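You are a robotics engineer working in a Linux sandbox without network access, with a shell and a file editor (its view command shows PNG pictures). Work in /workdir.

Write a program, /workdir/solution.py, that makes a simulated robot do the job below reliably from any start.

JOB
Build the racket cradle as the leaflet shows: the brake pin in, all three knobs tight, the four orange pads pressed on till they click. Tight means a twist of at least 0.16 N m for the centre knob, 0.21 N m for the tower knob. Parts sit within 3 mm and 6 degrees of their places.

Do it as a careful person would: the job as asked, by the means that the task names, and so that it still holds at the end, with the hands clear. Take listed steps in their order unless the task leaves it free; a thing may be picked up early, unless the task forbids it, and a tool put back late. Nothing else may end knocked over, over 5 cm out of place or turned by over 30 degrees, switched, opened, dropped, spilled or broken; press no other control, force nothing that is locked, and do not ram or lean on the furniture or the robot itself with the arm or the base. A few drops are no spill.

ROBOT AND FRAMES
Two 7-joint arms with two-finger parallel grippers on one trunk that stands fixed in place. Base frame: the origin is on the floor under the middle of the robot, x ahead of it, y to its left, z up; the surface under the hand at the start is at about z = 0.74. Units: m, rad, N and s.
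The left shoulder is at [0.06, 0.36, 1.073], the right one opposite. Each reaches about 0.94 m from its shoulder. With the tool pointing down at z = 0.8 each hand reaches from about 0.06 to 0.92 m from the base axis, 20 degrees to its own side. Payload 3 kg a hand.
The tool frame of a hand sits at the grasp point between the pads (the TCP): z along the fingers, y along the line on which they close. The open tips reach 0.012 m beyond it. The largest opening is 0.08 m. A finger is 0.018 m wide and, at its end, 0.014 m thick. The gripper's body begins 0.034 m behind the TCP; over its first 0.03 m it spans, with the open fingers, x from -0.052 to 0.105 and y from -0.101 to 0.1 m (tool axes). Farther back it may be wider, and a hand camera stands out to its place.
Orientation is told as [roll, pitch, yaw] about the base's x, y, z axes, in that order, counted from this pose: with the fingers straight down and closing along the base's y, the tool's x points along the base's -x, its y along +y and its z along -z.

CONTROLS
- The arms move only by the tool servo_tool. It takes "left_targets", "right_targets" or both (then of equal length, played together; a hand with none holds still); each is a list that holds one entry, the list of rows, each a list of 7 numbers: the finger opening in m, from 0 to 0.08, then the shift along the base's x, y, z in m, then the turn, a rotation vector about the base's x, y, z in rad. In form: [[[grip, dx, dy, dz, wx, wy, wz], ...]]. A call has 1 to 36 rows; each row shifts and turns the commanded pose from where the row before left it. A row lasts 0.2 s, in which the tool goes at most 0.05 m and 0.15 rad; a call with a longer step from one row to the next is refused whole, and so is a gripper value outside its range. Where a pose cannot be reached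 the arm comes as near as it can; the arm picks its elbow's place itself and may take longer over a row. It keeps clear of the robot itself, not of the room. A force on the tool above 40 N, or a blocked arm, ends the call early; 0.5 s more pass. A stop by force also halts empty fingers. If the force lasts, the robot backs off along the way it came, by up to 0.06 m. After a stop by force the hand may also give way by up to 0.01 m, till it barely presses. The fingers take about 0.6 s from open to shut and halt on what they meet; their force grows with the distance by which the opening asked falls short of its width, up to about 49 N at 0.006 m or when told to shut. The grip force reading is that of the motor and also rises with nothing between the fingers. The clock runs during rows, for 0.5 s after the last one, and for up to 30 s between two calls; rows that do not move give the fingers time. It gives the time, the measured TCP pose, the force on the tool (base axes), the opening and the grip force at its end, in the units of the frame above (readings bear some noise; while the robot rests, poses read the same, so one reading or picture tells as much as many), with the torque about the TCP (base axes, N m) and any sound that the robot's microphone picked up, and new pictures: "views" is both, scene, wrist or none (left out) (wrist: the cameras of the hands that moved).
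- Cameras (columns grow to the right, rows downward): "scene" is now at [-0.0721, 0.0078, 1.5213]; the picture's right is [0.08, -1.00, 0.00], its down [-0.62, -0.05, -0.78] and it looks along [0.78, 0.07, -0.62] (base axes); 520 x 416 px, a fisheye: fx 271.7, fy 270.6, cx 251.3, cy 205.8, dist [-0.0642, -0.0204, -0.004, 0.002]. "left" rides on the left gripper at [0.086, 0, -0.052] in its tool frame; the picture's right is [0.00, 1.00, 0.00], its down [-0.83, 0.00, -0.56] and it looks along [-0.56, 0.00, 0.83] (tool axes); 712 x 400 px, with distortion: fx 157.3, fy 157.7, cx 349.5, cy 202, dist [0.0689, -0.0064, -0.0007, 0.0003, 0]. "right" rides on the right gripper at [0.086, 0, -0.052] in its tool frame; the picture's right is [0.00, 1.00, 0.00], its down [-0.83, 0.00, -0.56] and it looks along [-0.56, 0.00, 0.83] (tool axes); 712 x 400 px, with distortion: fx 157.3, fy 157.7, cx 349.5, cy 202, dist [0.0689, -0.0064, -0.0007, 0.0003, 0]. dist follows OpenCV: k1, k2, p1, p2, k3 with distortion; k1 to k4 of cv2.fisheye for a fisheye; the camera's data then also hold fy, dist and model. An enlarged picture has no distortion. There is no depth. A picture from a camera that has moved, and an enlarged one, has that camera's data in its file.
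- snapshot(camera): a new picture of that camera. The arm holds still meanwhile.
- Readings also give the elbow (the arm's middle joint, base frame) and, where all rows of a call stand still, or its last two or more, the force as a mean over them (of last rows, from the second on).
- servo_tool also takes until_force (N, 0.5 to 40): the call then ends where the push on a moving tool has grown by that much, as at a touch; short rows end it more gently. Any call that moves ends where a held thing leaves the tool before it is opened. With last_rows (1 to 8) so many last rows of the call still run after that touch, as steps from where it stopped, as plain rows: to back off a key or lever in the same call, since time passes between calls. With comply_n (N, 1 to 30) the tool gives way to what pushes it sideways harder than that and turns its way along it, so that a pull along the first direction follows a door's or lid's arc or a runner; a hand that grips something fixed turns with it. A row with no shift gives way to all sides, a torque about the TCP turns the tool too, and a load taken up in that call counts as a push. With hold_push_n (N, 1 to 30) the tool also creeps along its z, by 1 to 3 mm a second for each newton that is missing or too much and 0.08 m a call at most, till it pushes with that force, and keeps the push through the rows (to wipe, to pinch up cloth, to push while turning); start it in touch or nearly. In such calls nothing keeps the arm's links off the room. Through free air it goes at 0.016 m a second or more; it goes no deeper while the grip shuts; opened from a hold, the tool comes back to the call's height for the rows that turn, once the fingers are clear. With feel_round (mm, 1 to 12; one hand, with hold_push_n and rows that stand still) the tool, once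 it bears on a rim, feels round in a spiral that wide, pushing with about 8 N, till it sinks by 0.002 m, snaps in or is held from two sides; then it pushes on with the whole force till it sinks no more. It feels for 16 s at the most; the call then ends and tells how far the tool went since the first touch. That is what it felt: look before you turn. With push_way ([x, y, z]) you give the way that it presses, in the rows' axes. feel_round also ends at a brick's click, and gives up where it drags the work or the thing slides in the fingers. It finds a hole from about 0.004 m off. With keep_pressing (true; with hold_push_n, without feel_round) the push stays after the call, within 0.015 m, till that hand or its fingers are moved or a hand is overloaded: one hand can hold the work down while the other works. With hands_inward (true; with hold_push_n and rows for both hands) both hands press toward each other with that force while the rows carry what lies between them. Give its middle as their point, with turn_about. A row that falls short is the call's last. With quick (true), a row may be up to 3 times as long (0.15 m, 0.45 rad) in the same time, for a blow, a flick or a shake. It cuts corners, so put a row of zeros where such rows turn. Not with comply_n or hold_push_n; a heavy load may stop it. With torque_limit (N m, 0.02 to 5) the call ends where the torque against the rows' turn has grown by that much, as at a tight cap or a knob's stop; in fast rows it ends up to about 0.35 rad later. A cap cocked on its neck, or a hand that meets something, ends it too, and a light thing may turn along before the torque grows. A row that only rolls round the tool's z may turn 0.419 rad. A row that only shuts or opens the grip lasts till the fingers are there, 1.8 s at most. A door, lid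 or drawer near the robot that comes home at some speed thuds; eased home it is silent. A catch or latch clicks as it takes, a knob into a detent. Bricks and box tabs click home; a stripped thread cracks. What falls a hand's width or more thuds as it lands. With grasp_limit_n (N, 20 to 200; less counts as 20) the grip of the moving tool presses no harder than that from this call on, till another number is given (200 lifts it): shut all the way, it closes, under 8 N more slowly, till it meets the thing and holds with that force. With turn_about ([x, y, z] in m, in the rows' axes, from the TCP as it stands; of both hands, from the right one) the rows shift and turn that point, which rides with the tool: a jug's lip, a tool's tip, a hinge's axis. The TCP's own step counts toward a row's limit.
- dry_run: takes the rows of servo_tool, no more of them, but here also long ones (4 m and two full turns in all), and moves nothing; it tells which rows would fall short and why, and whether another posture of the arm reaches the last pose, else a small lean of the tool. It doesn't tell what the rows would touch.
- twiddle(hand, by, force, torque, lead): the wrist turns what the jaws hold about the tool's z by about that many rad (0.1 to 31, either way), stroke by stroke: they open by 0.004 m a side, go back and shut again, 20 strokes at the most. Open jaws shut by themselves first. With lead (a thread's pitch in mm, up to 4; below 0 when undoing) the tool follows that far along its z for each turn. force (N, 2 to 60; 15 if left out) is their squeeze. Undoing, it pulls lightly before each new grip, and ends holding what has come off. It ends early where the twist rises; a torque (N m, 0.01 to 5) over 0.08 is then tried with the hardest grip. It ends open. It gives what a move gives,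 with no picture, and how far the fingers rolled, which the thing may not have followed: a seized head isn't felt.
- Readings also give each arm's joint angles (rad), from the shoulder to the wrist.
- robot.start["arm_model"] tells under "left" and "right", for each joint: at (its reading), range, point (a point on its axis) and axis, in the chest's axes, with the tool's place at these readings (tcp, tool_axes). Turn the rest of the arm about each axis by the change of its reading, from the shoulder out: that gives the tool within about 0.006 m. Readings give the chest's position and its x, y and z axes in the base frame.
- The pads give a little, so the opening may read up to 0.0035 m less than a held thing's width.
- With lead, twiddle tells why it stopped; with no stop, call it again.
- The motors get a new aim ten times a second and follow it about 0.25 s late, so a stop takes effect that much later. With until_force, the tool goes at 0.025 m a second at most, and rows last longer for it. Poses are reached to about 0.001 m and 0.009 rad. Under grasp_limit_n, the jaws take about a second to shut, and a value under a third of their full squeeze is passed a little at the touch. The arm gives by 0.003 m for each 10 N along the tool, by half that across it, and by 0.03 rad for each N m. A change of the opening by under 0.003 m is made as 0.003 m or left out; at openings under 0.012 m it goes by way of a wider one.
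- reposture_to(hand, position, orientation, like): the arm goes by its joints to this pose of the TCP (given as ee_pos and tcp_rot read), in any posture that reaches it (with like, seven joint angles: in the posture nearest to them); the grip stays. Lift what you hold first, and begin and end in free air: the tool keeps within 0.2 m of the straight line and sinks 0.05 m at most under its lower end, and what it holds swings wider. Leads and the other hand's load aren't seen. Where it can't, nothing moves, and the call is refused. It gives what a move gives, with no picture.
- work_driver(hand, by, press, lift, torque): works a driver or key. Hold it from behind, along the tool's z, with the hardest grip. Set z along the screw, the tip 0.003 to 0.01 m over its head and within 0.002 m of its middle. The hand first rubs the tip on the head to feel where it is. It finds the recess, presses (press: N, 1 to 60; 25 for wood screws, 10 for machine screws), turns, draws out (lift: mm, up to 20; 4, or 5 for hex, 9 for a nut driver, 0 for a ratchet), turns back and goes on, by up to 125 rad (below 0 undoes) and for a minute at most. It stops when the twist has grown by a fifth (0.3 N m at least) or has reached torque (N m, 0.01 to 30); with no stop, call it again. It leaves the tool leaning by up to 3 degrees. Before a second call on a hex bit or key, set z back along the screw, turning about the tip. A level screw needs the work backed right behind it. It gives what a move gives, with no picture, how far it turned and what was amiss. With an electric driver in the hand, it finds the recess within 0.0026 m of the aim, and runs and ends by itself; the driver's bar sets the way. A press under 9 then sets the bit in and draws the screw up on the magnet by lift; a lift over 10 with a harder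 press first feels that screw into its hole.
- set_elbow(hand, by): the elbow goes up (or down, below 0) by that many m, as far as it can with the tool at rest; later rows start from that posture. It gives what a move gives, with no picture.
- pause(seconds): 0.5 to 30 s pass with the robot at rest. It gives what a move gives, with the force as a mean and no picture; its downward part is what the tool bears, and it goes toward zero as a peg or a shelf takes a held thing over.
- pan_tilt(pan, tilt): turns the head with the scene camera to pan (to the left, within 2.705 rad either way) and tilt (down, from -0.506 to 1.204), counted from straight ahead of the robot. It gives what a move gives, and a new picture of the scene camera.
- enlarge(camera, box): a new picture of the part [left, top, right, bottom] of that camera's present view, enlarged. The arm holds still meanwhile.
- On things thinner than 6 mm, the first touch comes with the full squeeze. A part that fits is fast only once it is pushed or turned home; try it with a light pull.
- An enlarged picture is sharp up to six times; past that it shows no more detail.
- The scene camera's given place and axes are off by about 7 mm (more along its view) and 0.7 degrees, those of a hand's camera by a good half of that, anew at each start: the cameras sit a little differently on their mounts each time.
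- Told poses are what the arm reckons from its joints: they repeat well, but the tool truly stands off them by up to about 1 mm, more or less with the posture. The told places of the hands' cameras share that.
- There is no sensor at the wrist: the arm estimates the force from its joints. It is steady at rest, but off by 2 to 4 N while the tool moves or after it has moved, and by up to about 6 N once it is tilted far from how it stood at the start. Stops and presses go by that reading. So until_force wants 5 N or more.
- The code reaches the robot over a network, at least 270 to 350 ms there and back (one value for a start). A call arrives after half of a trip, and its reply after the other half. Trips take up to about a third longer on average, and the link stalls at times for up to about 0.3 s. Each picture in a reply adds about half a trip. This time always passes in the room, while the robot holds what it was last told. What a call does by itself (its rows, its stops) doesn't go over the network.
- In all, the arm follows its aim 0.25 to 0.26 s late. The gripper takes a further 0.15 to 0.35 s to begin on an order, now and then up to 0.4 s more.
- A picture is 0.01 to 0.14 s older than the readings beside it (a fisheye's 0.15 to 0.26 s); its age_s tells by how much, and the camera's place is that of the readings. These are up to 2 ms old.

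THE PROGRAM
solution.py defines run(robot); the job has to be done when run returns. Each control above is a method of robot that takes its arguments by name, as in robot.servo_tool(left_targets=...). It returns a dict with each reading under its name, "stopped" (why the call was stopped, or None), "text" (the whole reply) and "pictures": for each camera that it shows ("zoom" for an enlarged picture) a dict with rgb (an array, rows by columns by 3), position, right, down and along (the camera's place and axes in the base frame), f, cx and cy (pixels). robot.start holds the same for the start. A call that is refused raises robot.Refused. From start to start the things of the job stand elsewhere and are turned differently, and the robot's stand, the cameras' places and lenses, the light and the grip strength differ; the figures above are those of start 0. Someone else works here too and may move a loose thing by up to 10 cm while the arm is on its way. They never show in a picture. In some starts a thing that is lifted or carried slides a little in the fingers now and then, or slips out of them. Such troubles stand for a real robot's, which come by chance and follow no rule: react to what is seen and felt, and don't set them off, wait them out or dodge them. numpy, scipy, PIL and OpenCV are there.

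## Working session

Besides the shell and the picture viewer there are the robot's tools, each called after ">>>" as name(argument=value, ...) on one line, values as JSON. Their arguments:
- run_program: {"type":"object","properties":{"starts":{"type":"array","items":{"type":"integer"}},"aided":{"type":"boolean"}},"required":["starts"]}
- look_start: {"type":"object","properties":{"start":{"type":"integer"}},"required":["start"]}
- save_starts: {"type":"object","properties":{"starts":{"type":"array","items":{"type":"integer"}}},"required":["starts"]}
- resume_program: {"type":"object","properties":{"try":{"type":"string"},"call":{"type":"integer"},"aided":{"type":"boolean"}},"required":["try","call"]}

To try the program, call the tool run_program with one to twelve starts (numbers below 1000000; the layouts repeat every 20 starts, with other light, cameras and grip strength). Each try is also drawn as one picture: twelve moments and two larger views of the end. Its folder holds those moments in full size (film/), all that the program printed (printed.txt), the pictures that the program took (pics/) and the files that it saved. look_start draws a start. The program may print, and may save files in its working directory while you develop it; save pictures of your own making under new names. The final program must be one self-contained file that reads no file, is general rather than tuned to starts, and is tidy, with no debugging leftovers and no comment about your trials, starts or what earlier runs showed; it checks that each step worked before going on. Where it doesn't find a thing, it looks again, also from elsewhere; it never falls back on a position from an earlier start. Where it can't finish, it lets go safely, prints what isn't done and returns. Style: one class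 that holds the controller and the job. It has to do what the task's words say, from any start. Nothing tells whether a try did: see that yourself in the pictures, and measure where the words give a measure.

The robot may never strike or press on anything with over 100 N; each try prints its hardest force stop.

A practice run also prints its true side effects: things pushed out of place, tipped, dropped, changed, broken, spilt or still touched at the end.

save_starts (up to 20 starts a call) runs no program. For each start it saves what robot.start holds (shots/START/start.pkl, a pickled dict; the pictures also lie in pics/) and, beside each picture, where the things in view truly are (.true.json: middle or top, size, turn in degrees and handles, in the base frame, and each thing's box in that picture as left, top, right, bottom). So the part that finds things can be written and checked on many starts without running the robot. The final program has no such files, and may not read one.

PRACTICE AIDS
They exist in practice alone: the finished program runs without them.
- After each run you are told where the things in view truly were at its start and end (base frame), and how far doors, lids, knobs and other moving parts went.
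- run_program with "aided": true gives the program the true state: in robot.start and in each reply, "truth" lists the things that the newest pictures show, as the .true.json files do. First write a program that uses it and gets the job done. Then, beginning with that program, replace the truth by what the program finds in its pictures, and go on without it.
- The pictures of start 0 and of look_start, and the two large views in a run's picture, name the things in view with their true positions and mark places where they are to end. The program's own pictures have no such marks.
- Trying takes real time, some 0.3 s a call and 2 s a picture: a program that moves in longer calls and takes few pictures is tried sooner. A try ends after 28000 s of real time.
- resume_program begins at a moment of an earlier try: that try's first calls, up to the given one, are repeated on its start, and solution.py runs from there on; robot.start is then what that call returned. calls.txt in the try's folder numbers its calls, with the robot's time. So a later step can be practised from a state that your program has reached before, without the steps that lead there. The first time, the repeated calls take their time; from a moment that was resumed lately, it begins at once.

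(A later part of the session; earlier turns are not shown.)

```bash
cd /workdir; cat src/e_reach.py
```

```text
# ----------------------------------------------------------------------------- reach and clearance

CELL = 2.0
MAP_CORNER = np.array([-300.0, -900.0])
MAP_SIZE = (800, 950)
BLOCKED = 3000.0


def arm_chain(model, start):
    chest = frame(np.array(start['chest position']) * 1000, np.array(start['chest axes']).T)
    axes = unit(np.array(model['axis']) @ chest[:3, :3].T)
    skew = np.cross(np.eye(3), axes[:, None])
    tool = frame(np.array(model['tcp']) * 1000, Rotation.from_matrix(np.array(model['tool_axes']).T).as_matrix())
    return Record(zero=np.array(model['at']), limits=np.array(model['range']), axes=axes, skew=skew,
                  square=skew @ skew, points=apply(chest, np.array(model['point']) * 1000), tool=chest @ tool)


def forward(chain, joints):
    """The tool's pose, and a point on each joint's axis with its direction."""
    angles = (joints - chain.zero)[:, None, None]
    turns = np.eye(3) + np.sin(angles) * chain.skew + (1 - np.cos(angles)) * chain.square
    matrix, shift, points, axes = np.eye(3), np.zeros(3), np.zeros((7, 3)), np.zeros((7, 3))
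    for i in range(7):
        points[i], axes[i] = matrix @ chain.points[i] + shift, matrix @ chain.axes[i]
        matrix = matrix @ turns[i]
        shift = points[i] - matrix @ chain.points[i]
    return frame(shift, matrix) @ chain.tool, points, axes


def posture_of(chain, joints):
    tool, points, axes = forward(chain, joints)
    return Record(joints=joints, tool=tool, points=points, axes=axes)


def solve(chain, joints, pose, spare, free=np.ones(7)):
    """The posture that reaches a pose with the least motion of the free joints, or None if it is near a limit."""
    for _ in range(12):
        posture = posture_of(chain, joints)
        turn = pose[:3, :3] @ posture.tool[:3, :3].T
        miss = np.r_[(pose - posture.tool)[:3, 3] / 1000, (turn - turn.T)[[2, 0, 1], [1, 2, 0]] / 2]
        if np.abs(miss).max() < 1e-3:
            room = np.ptp(chain.limits, axis=1) / 2 - np.abs(joints - chain.limits.mean(1))
            return posture if min(room.min(), joints[3] - 0.55) > spare else None
        slopes = np.hstack([cross(posture.axes, posture.tool[:3, 3] - posture.points) / 1000, posture.axes]) * free[:, None]
        step = slopes @ np.linalg.solve(slopes.T @ slopes + 1e-4 * np.eye(6), miss)
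        joints = joints + step / max(1, np.abs(step).max() / 0.5)
    return None


def elbow_up(chain, pose, spare=0.12):
    """The posture that reaches a pose with the elbow straight above the line from shoulder to wrist, or None."""
    way = pose[:3, 3] - 207 * pose[:3, 2] - chain.points[1]
    bearing, middle = np.arctan2(way[1], way[0]), chain.limits[6].mean()
    roll = (np.arctan2(-pose[0, 1], pose[1, 1]) - bearing) * np.sign(chain.axes[6, 2])
    roll = (roll - middle + np.pi) % (2 * np.pi) - np.pi + middle
    guess = np.array([bearing * np.sign(chain.axes[0, 2]), 0.2, 0, 2, 0, 1, roll])
    return solve(chain, guess, pose, spare, np.arange(7) != 2)


def follow(chain, joints, poses):
    """The postures in which the arm goes through the poses by itself, or None if it can't."""
    postures = []
    for pose in poses:
        postures.append(solve(chain, postures[-1].joints if postures else joints, pose, 0.02))
        if not postures[-1]:
            return None
    return postures


def poses_between(start, end, step=48.0, turn=0.145):
    shift, spin = (end - start)[:3, 3], rotvec(end[:3, :3] @ start[:3, :3].T)
    count = max(1, int(np.ceil(max(norm(shift) / step, norm(spin) / turn))))
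    return [frame(start[:3, 3] + share * shift, rot(*share * spin) @ start[:3, :3])
            for share in np.arange(1, count + 1) / count]


def raised(pose, level):
    return shifted(pose, max(0, level - pose[2, 3]) * UP)


def tool_axes(yaw, tilt=0.0):
    """The tool turned about the vertical; a positive tilt lowers its camera and lifts its fingers."""
    return rot(0, 0, yaw) @ rot(0, -tilt, 0) @ FINGERS_DOWN


def slant(tools):
    return np.arccos(np.clip(-tools[..., 2, 2], -1, 1))


def stretch(chain, tools):
    """The distance from the shoulder to the wrist."""
    to_flange = tools[..., :3, 3] - 207 * tools[..., :3, 2] - chain.points[1]
    along = (to_flange * tools[..., :3, 2]).sum(-1)
    return np.hypot(along, np.sqrt(np.maximum(norm(to_flange) ** 2 - along ** 2, 0)) - 88)


def box_points(x, y, z, pitch=7.0):
    """Points all over the faces of a box."""
    low, high = np.transpose([x, y, z])
    ticks = [np.linspace(a, b, int(np.ceil((b - a) / pitch)) + 1) for a, b in zip(low, high)]
    points = np.stack(np.meshgrid(*ticks), -1).reshape(-1, 3)
    return points[((points == low) | (points == high)).any(1)]


PALM = np.vstack([box_points((-21, 21), (-102, 102), (-43, -36)), box_points((-31, 31), (-102, 102), (-100, -58), 11),
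                  box_points((-54, -34), (-19, 19), (-84, -45), 10), box_points((30, 90), (-10, 10), (-80, -60), 10),
                  box_points((76, 108), (-14, 14), (-76, -45), 9), box_points((-45, 45), (-45, 45), (-170, -105), 22)])
FINGER = np.vstack([box_points((-9, 9), (0, 14.2), (-7, 12), 5), box_points((-10, 10), (6, 20.5), (-17, -16), 5),
                    box_points((-10.5, 10.5), (9, 26.5), (-26, -25), 6)])
HAND_CORNERS = np.vstack([box_points((-31, 31), (-102, 102), (-100, -36), 110), box_points((80, 108), (-14, 14), (-76, -45), 40)])
BALL = 62 * np.vstack([np.c_[circle(np.cos(dip), count=12), np.full(12, -np.sin(dip))] for dip in (0, 0.6, 1.2)])


def hand_points(*openings):
    return np.vstack([PALM] + [(FINGER + (0, opening / 2, 0)) * (1, side, 1) for opening in openings for side in (-1, 1)])


def link_points(posture):
    """Points on the underside and the flanks of the arm, from the wrist to the elbow."""
    upper_arm, elbow, wrist, flange = posture.points[[2, 3, 5, 6]]
    middles = [flange, upper_arm] + [wrist + share * (elbow - wrist) for share in (0, 0.25, 0.5, 0.75, 1)]
    return (np.array(middles)[:, None] + BALL).reshape(-1, 3)


def height_map(things):
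    """The height of the highest surface over each cell of the table."""
    ground = np.full(MAP_SIZE, TABLE, np.float32)
    for thing in things:
        for solid in thing.shape.solids:
            corners = apply(thing.pose, solid.corners)
            cells = np.clip((corners[:, :2] - MAP_CORNER) / CELL, 0, np.array(MAP_SIZE) - 2)
            low, high = cells.min(0).astype(int), cells.max(0).astype(int) + 2
            mask = cv2.fillConvexPoly(np.zeros(high - low, np.uint8),
                                      cv2.convexHull(((cells - low)[:, ::-1] * 8).astype(np.int32)), 1, cv2.LINE_8, 3)
            spots = (np.argwhere(mask) + low) * CELL + MAP_CORNER - thing.pose[:2, 3]
            normals = solid.normals @ thing.pose[:3, :3].T
            roof = normals[:, 2] > 0.2
            tops = thing.pose[2, 3] + ((solid.offsets[roof] - spots @ normals[roof, :2].T) / normals[roof, 2]).min(1)
            window = ground[low[0]:high[0], low[1]:high[1]]
            window[mask > 0] = np.maximum(window[mask > 0], np.minimum(tops, corners[:, 2].max()))
    return ground


def widened(ground, margin):
    size = 2 * round(margin / CELL) + 1
    return cv2.dilate(ground, np.ones((size, size), np.uint8))


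def under(ground, points):
    cells = np.clip(np.rint((points[:, :2] - MAP_CORNER) / CELL).astype(int), 0, np.array(MAP_SIZE) - 1)
    return ground[cells[:, 0], cells[:, 1]]


def overlap(ground, points):
    """How far the points would have to rise to be clear of everything under them."""
    return float((under(ground, points) - points[:, 2]).max())


def alike(one, other):
    """Tells whether two poses are turned much the same way, and stand about above one another."""
    return norm((one - other)[:2, 3]) < 30 and np.abs(one - other)[:3, :3].max() < 0.25


# ---------------------------------------------------------------------------------- grips and seats

X, Y, Z = np.eye(3)

# The leaflet's steps in their order: the part, the number of the step whose part carries it, and its seat on that.
STEPS = [('base', None, None), ('ring', 0, frame(40 * Z)), ('bar', 0, frame(49 * Z)), ('pin', 0, frame((55, 0, 22))),
         ('centre knob', 0, frame(61 * Z))]
STEPS += [(kind, 2, frame(axes=rot(0, 0, yaw)) @ frame((x, 0, z)))
          for kind, x, z in (('block', 149, 12), ('arm', 160, 62), ('support', 160, 72), ('tower knob', 160, 84))
          for yaw in (0, HALF_TURN)]
STEPS += [('pad', arm, frame((-66.4, y, 40.6))) for arm in (7, 8) for y in (-88.5, 88.5)]

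# Where a part can be held, best first: the point, the line on which the fingers close (None: any diameter), the width.
HOLDS = {'ring': [((0, 0, 4.5), None, 46)],
         'bar': [((0, 0, 6), Y, 45), ((-25, 0, 6), Y, 45), ((25, 0, 6), Y, 45)],
         'pin': [((0, 0, z), None, 18) for z in (49, 53, 44)] + [((0, 0, z), None, 8) for z in (24, 16)],
         'centre knob': [((0, 0, 12), None, 38)],
         'tower knob': [((0, 0, 12), None, 32)],
         'block': [((0, 0, z), axis, width) for z in (47, 25, 3) for axis, width in ((Y, 32), (X, 46))]
         + [((0, 0, 25), Z, 50)],
         'arm': [((-10, 0, 5), X, 48), ((3, 0, 5), Y, 40)],
         'support': [((-10, 0, 6), Y, 26), ((0, 0, 6), Y, 26), ((-50, 0, 42), Y, 17), ((-20.5, 0, 6), X, 69),
                     ((-20.5, 0, 12), X, 69), ((-11, 0, 6), Z, 12)],
         'pad': [((0, 0, 16), None, 24), ((0, 0, 20), None, 24)]}
# Further holds that only serve to move a part about on the table.
SPARE_HOLDS = {'pin': [((0, 0, 28.5), Z, 57), ((0, 0, 8), None, 8)], 'pad': [((0, 0, 13.5), Z, 27)],
               'arm': [((-66.4, side * 88.5, 28), None, 12) for side in (-1, 1)], 'ring': [((0, 0, 4.5), Z, 9)],
               'centre knob': [((0, 0, 9), Z, 18)], 'tower knob': [((0, 0, 9), Z, 18)]}
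ROD_HOLDS = [((side * 149.5, 0, 70), X, 29) for side in (-1, 1)]

# Heights above its seat: where a part meets its rod, below which it is surely on, where it stops short of the seat
# until it is screwed or pressed on; and how much sooner than that it may be let go, to slide down by itself.
FITS = {kind: Record(entry=entry, on=on, short=short, slack=slack) for kind, (entry, on, short, slack) in {
    'ring': (39, 14, 0, 3), 'bar': (30, 6, 0, 1), 'pin': (39, 19, 0, 15), 'centre knob': (18, 12, 6, 3),
    'block': (89, 25, 0, 14), 'arm': (39, 15, 0, 4), 'support': (29, 8.5, 0, 6), 'tower knob': (17, 12.5, 7, 3),
    'pad': (15.5, 11, 3, 3)}.items()}
# Where the fingertips press a part home, and how wide they stand open to straddle its rods.
PRESSES = {'ring': ((0, 0, 9), 25), 'bar': ((0, 0, 12), 25), 'pin': ((0, 0, 57), 0), 'block': ((0, 0, 50), 17),
           'arm': ((-11, 0, 10), 17), 'support': ((-11, 0, 12), 17), 'pad': ((0, 0, 27), 0)}
# These overhang the block, and may tip forward on their rods until the tower knob clamps them.
TIPPING = ('arm', 'support')
KNOBS = ('centre knob', 'tower knob')
SOFT = ('pad',)


def is_round(kind):
    return HOLDS[kind][0][1] is None


def likenesses(kind):
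    """The turns that leave a part looking the same."""
    count = 24 if is_round(kind) else 2 if kind in ('bar', 'block') else 1
    turns = [frame(axes=rot(0, 0, 2 * np.pi * i / count)) for i in range(count)]
    if kind in ('ring', 'block'):
        turns += [turned(turn, (HALF_TURN, 0, 0), SHAPES[kind].middle) for turn in turns]
    return np.array(turns)


def all_holds(kind):
    return HOLDS[kind] + SPARE_HOLDS.get(kind, [])


def grips_of(part, holds, ground):
    """The tool poses in which the hand has room to take the part from above, each with a cost."""
    own = height_map([part])
    maps = [(extra, gap, np.maximum(widened(ground, margin), widened(own, 2)), widened(ground, margin))
            for extra, gap, margin in ((0, 7, 5), (0.6, 5, 2), (1.6, 3.2, 2))]
    grips = []
    for rank, (point, axis, width) in enumerate(holds):
        if axis is not None:
            lines = [part.pose[:3, :3] @ axis]
        elif 0.25 < lean(part.pose) < HALF_TURN - 0.25:
            lines = [unit(cross(part.pose[:3, 2], UP))]
        else:
            lines = [part.pose[:3, :3] @ rot(0, 0, np.pi * i / 12) @ X for i in range(12)]
        hands = {gap: (hand_points(min(80, width + 2 * gap)), hand_points(width)[len(PALM):]) for _, gap, *_ in maps}
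        for line in [side * line for line in lines if abs(line[2]) < 0.3 for side in (-1, 1)]:
            down = unit(line * line[2] - UP)
            square = np.arctan2(cross(down, -part.pose[:3, 2]) @ line, -down @ part.pose[:3, 2])
            for tilt in (square if abs(square) < 0.8 else 0, *np.outer((-1, 1), (0.2, 0.4, 0.55, 0.7, 0.82)).ravel()):
                along = rot(*tilt * line) @ down
                tool = frame(apply(part.pose, point), np.column_stack([cross(line, along), line, along]))
                for extra, gap, with_part, without in maps:
                    opened, shut = hands[gap]
                    rise = max(0, 1.2 + max(overlap(with_part, apply(tool, opened)), overlap(without, apply(tool, shut))))
                    if rise < 9.6 * np.cos(tilt) + 8 * abs(np.sin(tilt)):
                        grips.append(Record(tool=shifted(tool, rise * UP), width=width, point=np.array(point, float),
                                            opening=min(80, width + 2 * gap),
                                            cost=0.25 * rank + extra + 0.04 * rise + 1.5 * abs(tilt)))
                        break
    return grips
```

```bash
cd /workdir; sed -n 1,520p src/f_job.py
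```

```text
# ---------------------------------------------------------------------------------- the controller

HOMES = {'left': frame((330, 445, 1120), tool_axes(-QUARTER_TURN)), 'right': frame((300, -580, 1120), FINGERS_DOWN)}
SURE = 0.4
LONGEST_STRETCH = 714.0
LAMP = np.array([-488.0, -181.0])  # The lamp's pole, from the table's near left corner.
TIGHT = 0.4
STROKE = 2.0
PITCH = 1.0


class CradleBuilder:
    """Holds what is known of the table, moves the arms and builds the cradle.

    A step that goes wrong raises RuntimeError; it is then tried afresh from a new look.
    """

    def __init__(self, robot):
        self.robot = robot
        self.readings = dict(robot.start)
        self.things = []
        self.bounds = np.array([(150, -900), (FAR, 900)])
        self.left, self.right = self.hands = [self.new_hand(name) for name in HOMES]
        self.busy = None
        self.base = None
        self.cradle = []
        self.lost_at = None
        self.clicks = 0
        self.doubts = []

    def new_hand(self, name):
        start = self.robot.start
        hand = Record(name=name, chain=arm_chain(start['arm_model'][name], start), opening=80.0, held=None, grasp=None,
                      held_width=0.0, bias=np.zeros(3), source=None, room=80.0, mount=np.eye(4), tint=TABLE_TINT,
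                      home=HOMES[name], barred=[])
        picture = start['pictures'][name]
        hand.camera = inverse(self.tool(hand)) @ view_of(picture, np.eye(4)).told
        hand.lens = Record(f=picture['f'], axis=np.array([picture['cx'], picture['cy']]), bend=picture['dist'][:2],
                           size=np.array(picture['rgb'].shape[1::-1]))
        return hand

    # Readings and plain moves

    def call(self, control, **arguments):
        reply = getattr(self.robot, control)(**arguments)
        self.readings.update(reply)
        self.clicks += any(sound in str(reply.get('heard')) for sound in ('snap', 'click'))
        return reply

    def tool(self, hand):
        axes = Rotation.from_euler('xyz', self.readings[f'{hand.name}_tcp_rot']).as_matrix() @ FINGERS_DOWN
        return frame(np.array(self.readings[f'{hand.name}_ee_pos']) * 1000, axes)

    def joints(self, hand):
        return np.array(self.readings[f'{hand.name}_joint angles'])

    def width(self, hand):
        return self.readings[f'{hand.name}_gripper_width'] * 1000

    def play(self, hand, poses, **options):
        """Moves the tool through the poses, one to a row, and returns the last reply."""
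        poses = [self.tool(hand), *poses]
        rows = [np.r_[hand.opening / 1000, (b - a)[:3, 3] / 1000, rotvec(b[:3, :3] @ a[:3, :3].T)].tolist()
                for a, b in zip(poses, poses[1:])]
        for first in range(0, len(rows), 36):
            reply = self.call('servo_tool', **{f'{hand.name}_targets': [rows[first:first + 36]]}, **options)
            self.check_hold(hand, reply)
            if reply['stopped']:
                break
        return reply

    def move(self, hand, goal, step=20.0):
        """Moves straight through free air, unless the hand is as good as there."""
        miss = goal - self.tool(hand)
        if norm(miss[:3, 3]) > 2.5 or np.abs(miss[:3, :3]).max() > 0.02:
            self.arrive(hand, goal, self.play(hand, poses_between(self.tool(hand), goal, step)))

    def swing_to(self, hand, goal, joints):
        """Goes to the goal by the joints, and ends with the elbow up; tells whether the robot agreed to."""
        angles = Rotation.from_matrix(goal[:3, :3] @ FINGERS_DOWN).as_euler('xyz')
        try:
            reply = self.call('reposture_to', hand=hand.name, position=(goal[:3, 3] / 1000).tolist(),
                              orientation=angles.tolist(), like=joints.tolist())
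        except self.robot.Refused:
            return False
        self.check_hold(hand, reply)
        self.arrive(hand, goal, reply)
        return True

    def arrive(self, hand, goal, reply):
        if reply['stopped'] or norm((goal - self.tool(hand))[:3, 3]) > 15:
            hand.barred.append(goal)
            raise RuntimeError(f'the {hand.name} arm stopped: {reply["stopped"] or "it fell short"}')

    def feel_down(self, hand, goal, force=7.0, step=4.0):
        """Moves toward the goal until something is met, and tells how far above it the tool stopped."""
        self.play(hand, poses_between(self.tool(hand), goal, step=step), until_force=force)
        return self.tool(hand)[2, 3] - goal[2, 3]

    def lift(self, hand, by):
        if stopped := self.play(hand, poses_between(self.tool(hand), shifted(self.tool(hand), by * UP), step=12))['stopped']:
            raise RuntimeError(f'the {hand.name} arm stopped: {stopped}')

    def draw_up(self, hand, by):
        """Lifts the held part gently; tells whether it came free."""
        poses = poses_between(self.tool(hand), shifted(self.tool(hand), by * UP), step=3)
        return not self.play(hand, poses, until_force=14)['stopped']

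    def jaws(self, hand, opening, **options):
        hand.opening = float(opening)
        self.play(hand, [self.tool(hand)], **options)

    def check_hold(self, hand, reply):
        """If the part has left the fingers, notes where it has to be looked for."""
        if hand.held and (self.width(hand) < hand.held_width - 6 or 'left the tool' in (reply['stopped'] or '')):
            part, hand.held = hand.held, None
            self.lost_at = self.tool(hand)[:3, 3]
            self.jaws(hand, hand.room)
            raise RuntimeError(f'the {part.kind} slipped out of the fingers')

    # Ways through the room

    def ground(self, margin, heights=None):
        """The heights that a hand has to stay above."""
        return widened(height_map(self.things) if heights is None else heights, margin)

    def has_room(self, hand, posture, ground):
        """Tells whether the arm keeps off the table's things, the wall, the lamp, both shoulders and the other hand's home."""
        links = link_points(posture)
        points = np.vstack([links, apply(posture.tool, HAND_CORNERS)])
        (x, y, z), corner = points.T, self.bounds.diagonal()
        taken = (y > corner[1] - 20) | (norm(points[:, :2] - corner - LAMP) < 45)
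        for other in self.hands:
            taken |= (norm((points - other.chain.points[1])[:, :2]) < (105 if other is hand else 160)) & (z < 1150)
        taken |= (z > 1085) & (x < 450) & (y < -450 if hand is self.left else y > 365)
        return not taken.any() and overlap(ground, links) < 10

    def reaches(self, hand, tool, ground):
        """Tells whether the arm has room for a pose, and has not already failed to get to one like it."""
        posture = not any(alike(tool, pose) for pose in hand.barred) and elbow_up(hand.chain, tool)
        return bool(posture) and self.has_room(hand, posture, ground)

    def outline_points(self, hand):
        if hand.held:
            return np.vstack([hand_points(self.width(hand)), apply(hand.grasp, hand.held.shape.skin)])
        return hand_points(self.width(hand), hand.opening)

    def legs(self, hand, stops, ground):
        """The postures from stop to stop, or None.

        The first and the last leg are straight; those between go by the joints where the elbow would drift outward.
        """
        legs, joints = [], self.joints(hand)
        for index, (start, stop) in enumerate(zip([self.tool(hand), *stops], stops)):
            postures = follow(hand.chain, joints, poses_between(start, stop, 50, 0.25))
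            clear = postures and (index == 0 or all(self.has_room(hand, posture, ground) for posture in postures))
            by_joints = 0 < index < len(stops) - 1 and not (clear and abs(postures[-1].joints[2]) < 0.35)
            if by_joints:
                end = elbow_up(hand.chain, stop, 0.08)
                count = end and int(np.abs(end.joints - joints).max() / 0.04) + 2
                postures = end and [posture_of(hand.chain, between) for between in np.linspace(joints, end.joints, count)]
                clear = end and all(self.has_room(hand, posture, ground) for posture in postures[count // 4::3])
            if not clear:
                return None
            joints = postures[-1].joints
            legs.append(Record(stop=stop, postures=postures, by_joints=by_joints))
        return legs

    def route(self, hand, goal):
        """The lowest way to the goal, or None: up, then across and round in some order, then down."""
        a, b, points, ground = self.tool(hand), goal, self.outline_points(hand), self.ground(10)
        middle = (a[:3, 3] + b[:3, 3]) / 4 + np.r_[hand.chain.points[1, :2] + (450, 0), min(a[2, 3], b[2, 3])] / 2
        ways = [[a, b], [a, frame(b[:3, 3], a[:3, :3]), b], [a, frame(a[:3, 3], b[:3, :3]), b],
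                [a, frame(middle, a[:3, :3]), frame(middle, b[:3, :3]), b], [a, frame(middle, FINGERS_DOWN), b]]
        levels = [8 + max(pose[2, 3] + overlap(ground, apply(pose, points)) for p, q in zip([a, *way], way)
                          for pose in poses_between(p, q, 12, 0.1)) for way in ways]
        for extra, index in itertools.product((0, 70), np.argsort(levels + 25 * np.arange(len(ways)))):
            level = levels[index] + extra
            for _ in range(4):
                legs = self.legs(hand, [raised(stop, level) for stop in ways[index]] + [goal], ground)
                if not legs:
                    break
                lack = max([overlap(ground, apply(posture.tool, points)) + 8
                            for leg in legs if leg.by_joints for posture in leg.postures], default=0)
                if lack < 1:
                    return legs
                level = max(level, min(a[2, 3], b[2, 3])) + lack + 4
        return None

    def travel(self, hand, goal):
        """Takes the hand, and what it holds, over everything on the table to the goal."""
        if self.busy not in (None, hand):
            self.park(self.busy)
        self.busy = hand
        for leg in self.route(hand, goal) or [None]:
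            if leg and not leg.by_joints:
                self.move(hand, leg.stop, 25 if leg.stop is goal or hand.held else 48)
            elif not (leg and (self.swing_to(hand, leg.stop, leg.postures[-1].joints) or self.lead_along(hand, leg))):
                hand.barred.append(goal)
                raise RuntimeError(f'the {hand.name} arm finds no way')
        if not hand.held and abs(self.width(hand) - hand.opening) > 2.5:
            self.jaws(hand, hand.opening)

    def lead_along(self, hand, leg):
        """Leads the tool in rows along a leg that was meant for the joints; tells whether the arm had room for that."""
        stops, ground = [self.tool(hand)] + [posture.tool for posture in leg.postures[::-3][::-1]], self.ground(10)
        poses = [pose for a, b in zip(stops, stops[1:]) for pose in poses_between(a, b, 25)]
        postures = follow(hand.chain, self.joints(hand), poses)
        if not (postures and all(self.has_room(hand, posture, ground) for posture in postures[len(postures) // 4:])):
            return False
        self.arrive(hand, leg.stop, self.play(hand, poses))
        return True

    def park(self, hand):
        self.busy = hand
        self.travel(hand, hand.home)
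        self.busy = None

    # Looking

    def picture(self, hand, point=None, radius=None):
        """An enlarged picture of the ball around a point, or of all that the hand's camera sees."""
        lens, tool = hand.lens, self.tool(hand)
        middle, half = lens.size / 2, lens.size / 2
        if point is not None:
            local = apply(inverse(tool @ hand.camera @ hand.mount), point + radius * np.r_[np.eye(3)[:2], -np.eye(3)[:2],
                                                                                           [0.5 * UP, -0.5 * UP]])
            flat = np.clip(local[:, :2] / np.maximum(local[:, 2:], 5), -2, 2)
            square = np.minimum(norm(flat) ** 2, 5)[:, None]
            pixels = flat * (1 + lens.bend[0] * square + lens.bend[1] * square ** 2) * lens.f + lens.axis
            pixels = np.clip(pixels, 0, lens.size)
            half = half * np.clip((np.ptp(pixels, axis=0) / lens.size).max(), 1 / 6, 1)
            middle = np.clip((pixels.min(0) + pixels.max(0)) / 2, half, lens.size - half)
        corners = [round(float(edge)) for edge in (*(middle - half), *(middle + half))]
        view = view_of(self.call('enlarge', camera=hand.name, box=corners)['pictures']['zoom'], hand.mount)
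        view.masks = colour_masks(view, hand.tint)
        view.screens = [Record(kind='hand', shape=hand_shape(self.width(hand)), pose=tool)]
        if hand.held:
            hand.held.pose = tool @ hand.grasp
            view.screens.append(hand.held)
        return view

    def look(self, hand, point, offset, radius):
        """Takes a picture of the ball around a point; with the other hand if this one is empty and can't get there."""
        for viewer in [hand] if hand.held else sorted(self.hands, key=lambda other: other is not hand):
            tool = self.viewpoint(viewer, point, offset, radius)
            if tool is not None:
                self.travel(viewer, tool)
                return self.picture(viewer, point, radius)
        raise RuntimeError(f'the {hand.name} hand finds no place to look from')

    def viewpoint(self, hand, point, offset, radius):
        """The tool's pose that brings its camera as near to the offset from a point as the arm allows, or None."""
        ground, points, now = self.ground(10), self.outline_points(hand), self.tool(hand)
        inward = unit((hand.chain.points[1] + (400, 0, 0) - point) * (1, 1, 0))
        yaws = np.r_[np.arctan2(-now[1, 0], -now[0, 0]), np.arange(-12, 12) * np.pi / 12]
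        options = []
        for yaw, tilt, back in itertools.product(yaws, (0, 0.3, -0.3), (0, 50, 110, 180, 260)):
            axes, eye = tool_axes(yaw, tilt), point + offset + back * inward
            tool = frame(eye - axes @ hand.camera[:3, 3], axes)
            across, down, along = (point - eye) @ axes @ hand.camera[:3, :3]
            high = np.arctan2(down, along) - np.arctan2(radius, norm(point - eye)) * 0.75
            if abs(across) < along and down < 0.15 * along and stretch(hand.chain, tool) < LONGEST_STRETCH:
                turn = np.arccos(np.clip((np.trace(now[:3, :3].T @ axes) - 1) / 2, -1, 1))
                cost = 0.3 * turn + 2 * abs(tilt) + back / 50 + 8 * max(0, -0.9 - high) + self.effort(hand, tool)
                options.append((cost, tool))
        best = (np.inf, None)
        for cost, tool in sorted(options, key=lambda option: option[0])[:150]:
            rise = max(0, 12 + overlap(ground, apply(tool, points))) if cost < best[0] else BLOCKED
            if rise < 250 and cost + rise / 60 < best[0] and self.reaches(hand, shifted(tool, rise * UP), ground):
                best = (cost + rise / 60, shifted(tool, rise * UP))
        return best[1]

    def hand_near(self, point):
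        return min(self.hands, key=lambda hand: norm((point - hand.chain.points[1])[:2]) - 120 * (hand is self.busy))
< truncated lines 276-287 >
... those that are not where they were."""
        for thing in self.loose():
            others = self.without(thing)
            if shown_share(view, thing, others) > 0.75:
                trials = [copied(thing), copied(thing)]
                slide(view, trials[1], 10, others)
                for trial in trials:
                    refine([view], trial, [4, 4, 0.4, 0.003, 0.003, 0.1], reaches_for(view, trial, 2.5), others)
                best = max(trials, key=lambda trial: rate([view], trial, others))
                thing.score, thing.pose = best.score, best.pose if best.score > SURE else thing.pose
        for least, kind in itertools.product((0.62, SURE), PARTS):
            doubtful = [thing for thing in self.loose(kind) if thing.score < SURE]
            if len(self.of(kind)) - len(doubtful) < SHAPES[kind].count and (kind in wanted or least > SURE):
                known = self.without(*(thing for thing in self.loose() if thing.score < SURE))
                self.things += detect(view, kind, known, self.bounds + [[-20], [20]], least)
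                ranked = sorted(self.loose(kind), key=lambda thing: thing.score)
                self.things = self.without(*ranked[:max(0, len(self.of(kind)) - SHAPES[kind].count)])

    def overlook(self, point, offset=(-70, 0, 390), wanted=PARTS):
        view = self.look(self.hand_near(point), np.r_[point[:2], TABLE + 10], np.array(offset), 215)
        self.notice(view, wanted)
        return view

    def search(self, kind):
        """Looks for the missing parts of a kind, where one was lost and on the trays; for the last one, everywhere."""
        middle = centre(self.base)
        places = [self.lost_at] + [centre(tray) for tray in self.things if tray.kind in TRAYS]
        places += [middle + (x, y, 0) for y in (0, -280, 280, -560, 520) for x in (-60, 220)]
        looks = itertools.product([(-70, 0, 340), (0, 110, 260), (0, -110, 260)], places)
        for index, (offset, place) in enumerate([*looks, (None, None)]):
            doubtful = sum(thing.score < SURE for thing in self.loose(kind))
            if len(self.of(kind)) - doubtful == SHAPES[kind].count or index > 2 and len(self.loose(kind)) > doubtful:
                return
            if offset and (place[:2] > self.bounds[0] - 50).all() and (place[:2] < self.bounds[1]).all():
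                self.overlook(place, offset, [kind])
        raise LookupError(f'no {kind} is to be seen on the table')

    def inspect(self, hand, part):
        """Measures a loose part in two close views and returns it, or the one of its kind that now lies there."""
        kind, radius, point = part.kind, part.shape.radius, centre(part)
        height = max(150, 1.3 * radius + 40) * UP
        lying = 0.8 < lean(part.pose) < 2.4
        side = 75 * unit(part.pose[:3, 2] * (1, 1, 0)) if lying else 45 * unit(self.tool(hand)[:3, 1] * (1, 1, 0))
        views = [self.look(hand, point, height + side, radius + 60)]
        self.notice(views[0], [kind])
        others = self.without(part, *(thing for thing in self.loose(kind) if norm(centre(thing) - point) < 20))
        slide(views[0], part, 10, others)
        views.append(self.look(hand, point, height - side, radius + 60))
        around = point[:2] + [[-radius - 15], [radius + 15]]
        rivals = [part] + [rival for view in views for rival in detect(view, kind, others, around, 0.25)]
        best = max(rivals, key=lambda rival: settle(views, rival, others))
        if best.score < 0.3:
            self.things, self.lost_at = others, point
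            self.notice(views[1], [kind])
            raise RuntimeError(f'the {kind} is not where it was')
        if kind == 'pad':
            find_hole_end(views, best)
            settle(views, best, others, 1.5)
        best.pose, best.score = grounded(best, others), max(best.score, SURE + 0.05)
        self.things = others + [best]
        return best

    def survey(self):
        """Finds the table, what stands on it and the parts, and calibrates both cameras."""
        views = []
        for hand, place in ((self.right, (400, -300, 1110)), (self.left, (400, 200, 1110))):
            self.travel(hand, frame(place, FINGERS_DOWN))
            views.append(self.picture(hand))
        self.base = self.find_fixture('base', views, self.bounds)
        self.cradle.append(self.base)
        self.lost_at = middle = centre(self.base)
        self.bounds = table_bounds(views, self.base)
        for hand, view in zip((self.right, self.left), views):
            hand.tint = table_tint(view, self.bounds + [[20], [-20]])
            view.masks = colour_masks(view, hand.tint)
        trays = [self.find_fixture(kind, views, np.where(keep, self.bounds, middle[1]))
                 for kind, keep in zip(TRAYS, ([[1, 0], [1, 1]], [[1, 1], [1, 0]]))]
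        self.find_rear()
        for hand, tray in zip(self.hands, trays):
            self.calibrate(hand, tray)
        self.find_rear()

    def find_rear(self):
        """Finds the bar and the leaflet behind the base; if the leaflet doesn't show, all room behind the bar is shunned."""
        middle, others, bars, leaflets = centre(self.base), self.without(*self.of('bar'), *self.of('leaflet')), [], []
        bounds = np.array([(middle[0] + 130, self.bounds[0, 1]), self.bounds[1]])
        for hand, side in ((self.left, 0), (self.right, -60), (self.left, 160), (self.right, -220)):
            view = self.look(hand, middle + (150, 0, -30), np.array([-150, side, 400]), 330)
            bars = detect(view, 'bar', others, self.bounds, SURE)[:1] or bars
            leaflets += find_leaflet(view, others + bars, bounds) if bars else []
            if any(leaflet.score > 0.88 for leaflet in leaflets):
                break
        behind = thing_of('leaflet', frame(bars[0].pose[:3, 3] + 85 * X if bars else self.base.pose[:3, 3] + 280 * X))
        self.things = others + bars + [max(leaflets + [behind], key=lambda leaflet: leaflet.score)]

    def find_fixture(self, kind, views, bounds):
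        """Takes the best match in the views; while there is none, looks from further places."""
        views = list(views)
        for place in [(560, 100, 1110), (560, -250, 1110), (560, 380, 1110), None]:
            found = [thing for view in views for thing in detect(view, kind, self.without(*self.of(kind)), bounds, 0.35)]
            if found:
                self.things.append(max(found, key=lambda thing: thing.score))
                return self.things[-1]
            if place:
                hand = self.hand_near(np.array(place))
                self.travel(hand, frame(place, FINGERS_DOWN))
                views = [self.picture(hand)]
        raise LookupError(f'the {kind} is not to be seen')

    def calibrate(self, hand, tray):
        """Finds how the camera sits on the hand from the parts on a tray, seen with the hand turned several ways."""
        wanted = [kind for kind in PARTS if (kind in ('arm', 'support')) == (hand is self.left) and kind != 'bar']
        first = self.look(hand, centre(tray), np.array([-70, 0, 390]), 215)
        hand.tint = table_tint(first, self.bounds + [[20], [-20]])
        first.masks = colour_masks(first, hand.tint)
        settle([first], tray, self.things, 10)
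        self.notice(first, wanted)
        marks = [thing for thing in self.loose() if thing.kind in wanted and thing.score > 0.5 and lean(thing.pose) < 0.1]
        for mark in marks:
            mark.pose = resting(mark.shape, rot(0, 0, heading(mark.pose)), centre(mark), self.things)
        middle, ground, views = np.r_[min(centre(tray)[0], 720), centre(tray)[1], TABLE], self.ground(10), [first]
        for x, y, yaw in ((-60, 0, -1.7), (-25, -45, 0), (85, 45, 0), (0, 0, 1.7), (-70, 0, 1.9)):
            pose = frame(middle + (x, y, 160), tool_axes(yaw))
            if self.reaches(hand, pose, ground):
                self.travel(hand, pose)
                views.append(self.picture(hand, middle, 135))
        sightings = [sighting(view, mark, self.things) for view in views for mark in marks]
        hand.mount = fit_mount([seen for seen in sightings if seen], marks, hand.mount)
        first.pose = first.told @ hand.mount
        settle([first], tray, self.things, 8)
        self.notice(first, wanted)

    # Planning

    def plan(self, part, seats, slack, others=None, grips=None):
        """The cheapest way for one hand to take the part to one of the seats, or None.

        The hand may let go up to slack mm above the seat where it has no room further down.
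        """
        heights = height_map(self.without(part) if others is None else others)
        grips = grips_of(part, HOLDS[part.kind], heights) if grips is None else grips
        if not grips:
            return None
        takes = np.array([grip.tool for grip in grips])
        puts = seats[None] @ (inverse(part.pose) @ takes)[:, None]
        turns = np.arccos(np.clip(((seats * part.pose)[:, :3, :3].sum((1, 2)) - 1) / 2, -1, 1))
        awkward = (np.array([[grip.cost] for grip in grips]) + 0.1 * turns + 0.6 * slant(puts) ** 2
                   + 2 * np.maximum(-puts[..., 2, 0] - 0.3, 0))
        costs = np.array([awkward + self.effort(hand, puts) + self.effort(hand, takes)[:, None] + 0.2 * (hand is not self.busy)
                          for hand in self.hands])
        grounds = [self.ground(margin, heights) for margin in (5, 2)]
        known = {}

        def room(side, tool, grip, least):
            """How far the hand must stay above the pose, and what that costs; None if it can't get there."""
            key = side, grip.opening, grip.width, least, (np.round(tool, 2) + 0).tobytes()
            if key not in known:
                points = apply(tool, hand_points(grip.opening, grip.width))
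                rises = [max(0, 1.2 + overlap(ground, points)) for ground in grounds]
                cost, rise = min((0.6 * index + 0.08 * rise + BLOCKED * (rise > least), rise) for index, rise in enumerate(rises))
                fits = cost < BLOCKED and all(self.reaches(self.hands[side], shifted(tool, up * UP), grounds[0])
                                              for up in (rise, 70))
                known[key] = (cost, rise) if fits else None
            return known[key]

        best = None
        for index in np.argsort(costs, axis=None)[:4000]:
            side, which, seat = np.unravel_index(index, costs.shape)
            cost, grip = costs[side, which, seat], grips[which]
            if cost > (best.cost - 0.05 if best else BLOCKED) or len(known) > 500:
                break
            end = room(side, puts[which, seat], grip, slack)
            if end and (not best or cost + end[0] < best.cost) and room(side, grip.tool, grip, 2):
                best = Record(cost=cost + end[0], hand=self.hands[side], grip=grip, seat=seats[seat], early=end[1])
        return best

    @staticmethod
    def effort(hand, tools):
        """A cost for poses far out or with the camera turned away from the shoulder; huge where out of reach."""
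        reach = stretch(hand.chain, tools)
        facing = (unit((hand.chain.points[1] - tools[..., :3, 3])[..., :2]) * unit(tools[..., :2, 0])).sum(-1)
        barred = (reach > LONGEST_STRETCH) | (slant(tools) > 1.65)
        return np.maximum(reach - 660, 0) / 60 + 0.15 * np.arccos(np.clip(facing, -1, 1)) + 2 * BLOCKED * barred

    def in_reach(self, grips):
        ground = self.ground(5)
        return [grip for grip in grips if any(self.effort(hand, grip.tool) < BLOCKED and self.reaches(hand, grip.tool, ground)
                                              for hand in self.hands)]

    def free_places(self, part, axes, shunned=None):
        """Poses with these axes in which the part lies level and clear, on a tray or between the two.

        Those come first that are near the part, roomy, within both arms' reach and out of the cradle's way.
        """
        others = self.without(part)
        heights = height_map(others)
        high, low = widened(heights, 12), -widened(-heights, 6)
        left, right = (centre(self.of(kind)[0]) for kind in TRAYS)
        spots = np.stack(np.meshgrid(np.arange(self.bounds[0, 0] + 50, 860, 20), np.arange(right[1] - 80, left[1] + 81, 20),
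                                     TABLE), -1).reshape(-1, 3)
        x, y, _ = spots.T
        spots = spots[((x < left[0] + 150) | (y < left[1] - 150)) & ((x < right[0] + 150) | (y > right[1] + 150))]
        reach = np.array([norm((spots - hand.chain.points[1])[:, :2]) for hand in self.hands])
        outside = (np.abs(apply(inverse(self.base.pose), spots)[:, :2]) - (260, 170)).max(1)
        crowding = sum(np.clip(under(widened(heights, room), spots) - TABLE - 12, 0, 50) for room in (40, 70, 100))
        costs = (norm(spots - centre(part)) + 3 * np.maximum(reach.max(0) - 740, 0) + 5 * np.maximum(340 - reach.min(0), 0)
                 + 2 * crowding + (1 if shunned is None else 6) * np.maximum(-outside, 0))
        footprint, chosen = (part.shape.skin - part.shape.middle) @ axes.T, []
        for spot in spots[np.argsort(costs)]:
            points = spot + footprint
            if (all(norm((spot - centre(other))[:2]) > 60 for other in chosen) and points[:, 0].min() > self.bounds[0, 0] + 30
                    and under(high, points).max() < min(under(low, points).min() + 1, TABLE + 10)
                    and (shunned is None or norm(spot - shunned) > 120 + part.shape.radius)):
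                chosen.append(copied(part, pose=resting(part.shape, axes, spot, others)))
                if len(chosen) == 8:
                    break
        return [other.pose for other in chosen]

    def stopover(self, part, onward, shunned=None):
        """A plan that puts the part down on the table, or None; onward gives the cost of going on from there."""
        shape, others = part.shape, self.without(part)
        grips = self.in_reach(grips_of(part, all_holds(part.kind), height_map(others)))
        roll = rot(0, 0, np.arctan2(*part.pose[2, :2]) if is_round(part.kind) and 0.25 < lean(part.pose) < 2.9 else 0)
        turns, found = likenesses(part.kind)[:, :3, :3], []
        rests = [(rest, period) for rest, period in shape.rests if part.kind != 'pin' or abs(rest[2, 2]) < 0.01]
        for rest, period in rests if grips else []:
            ranks = [enumerate(self.free_places(part, rot(0, 0, yaw) @ rest, shunned))
                     for yaw in np.arange(0, max(period, 0.1), np.pi / 6)]
            for rank, place in sorted(itertools.chain(*ranks), key=lambda ranked: ranked[0]):
                there = copied(part, pose=place)
                for tips in [] if alike(place, part.pose) else ([(0, 0, 0)], 0.27 * np.r_[np.eye(3)[:2], -np.eye(3)[:2]]):
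                    places = [resting(shape, place[:3, :3] @ rot(*tip) @ roll @ turn, centre(there), others)
                              for tip in tips for turn in turns]
                    plan = self.plan(part, np.array(places), 5, grips=grips)
```

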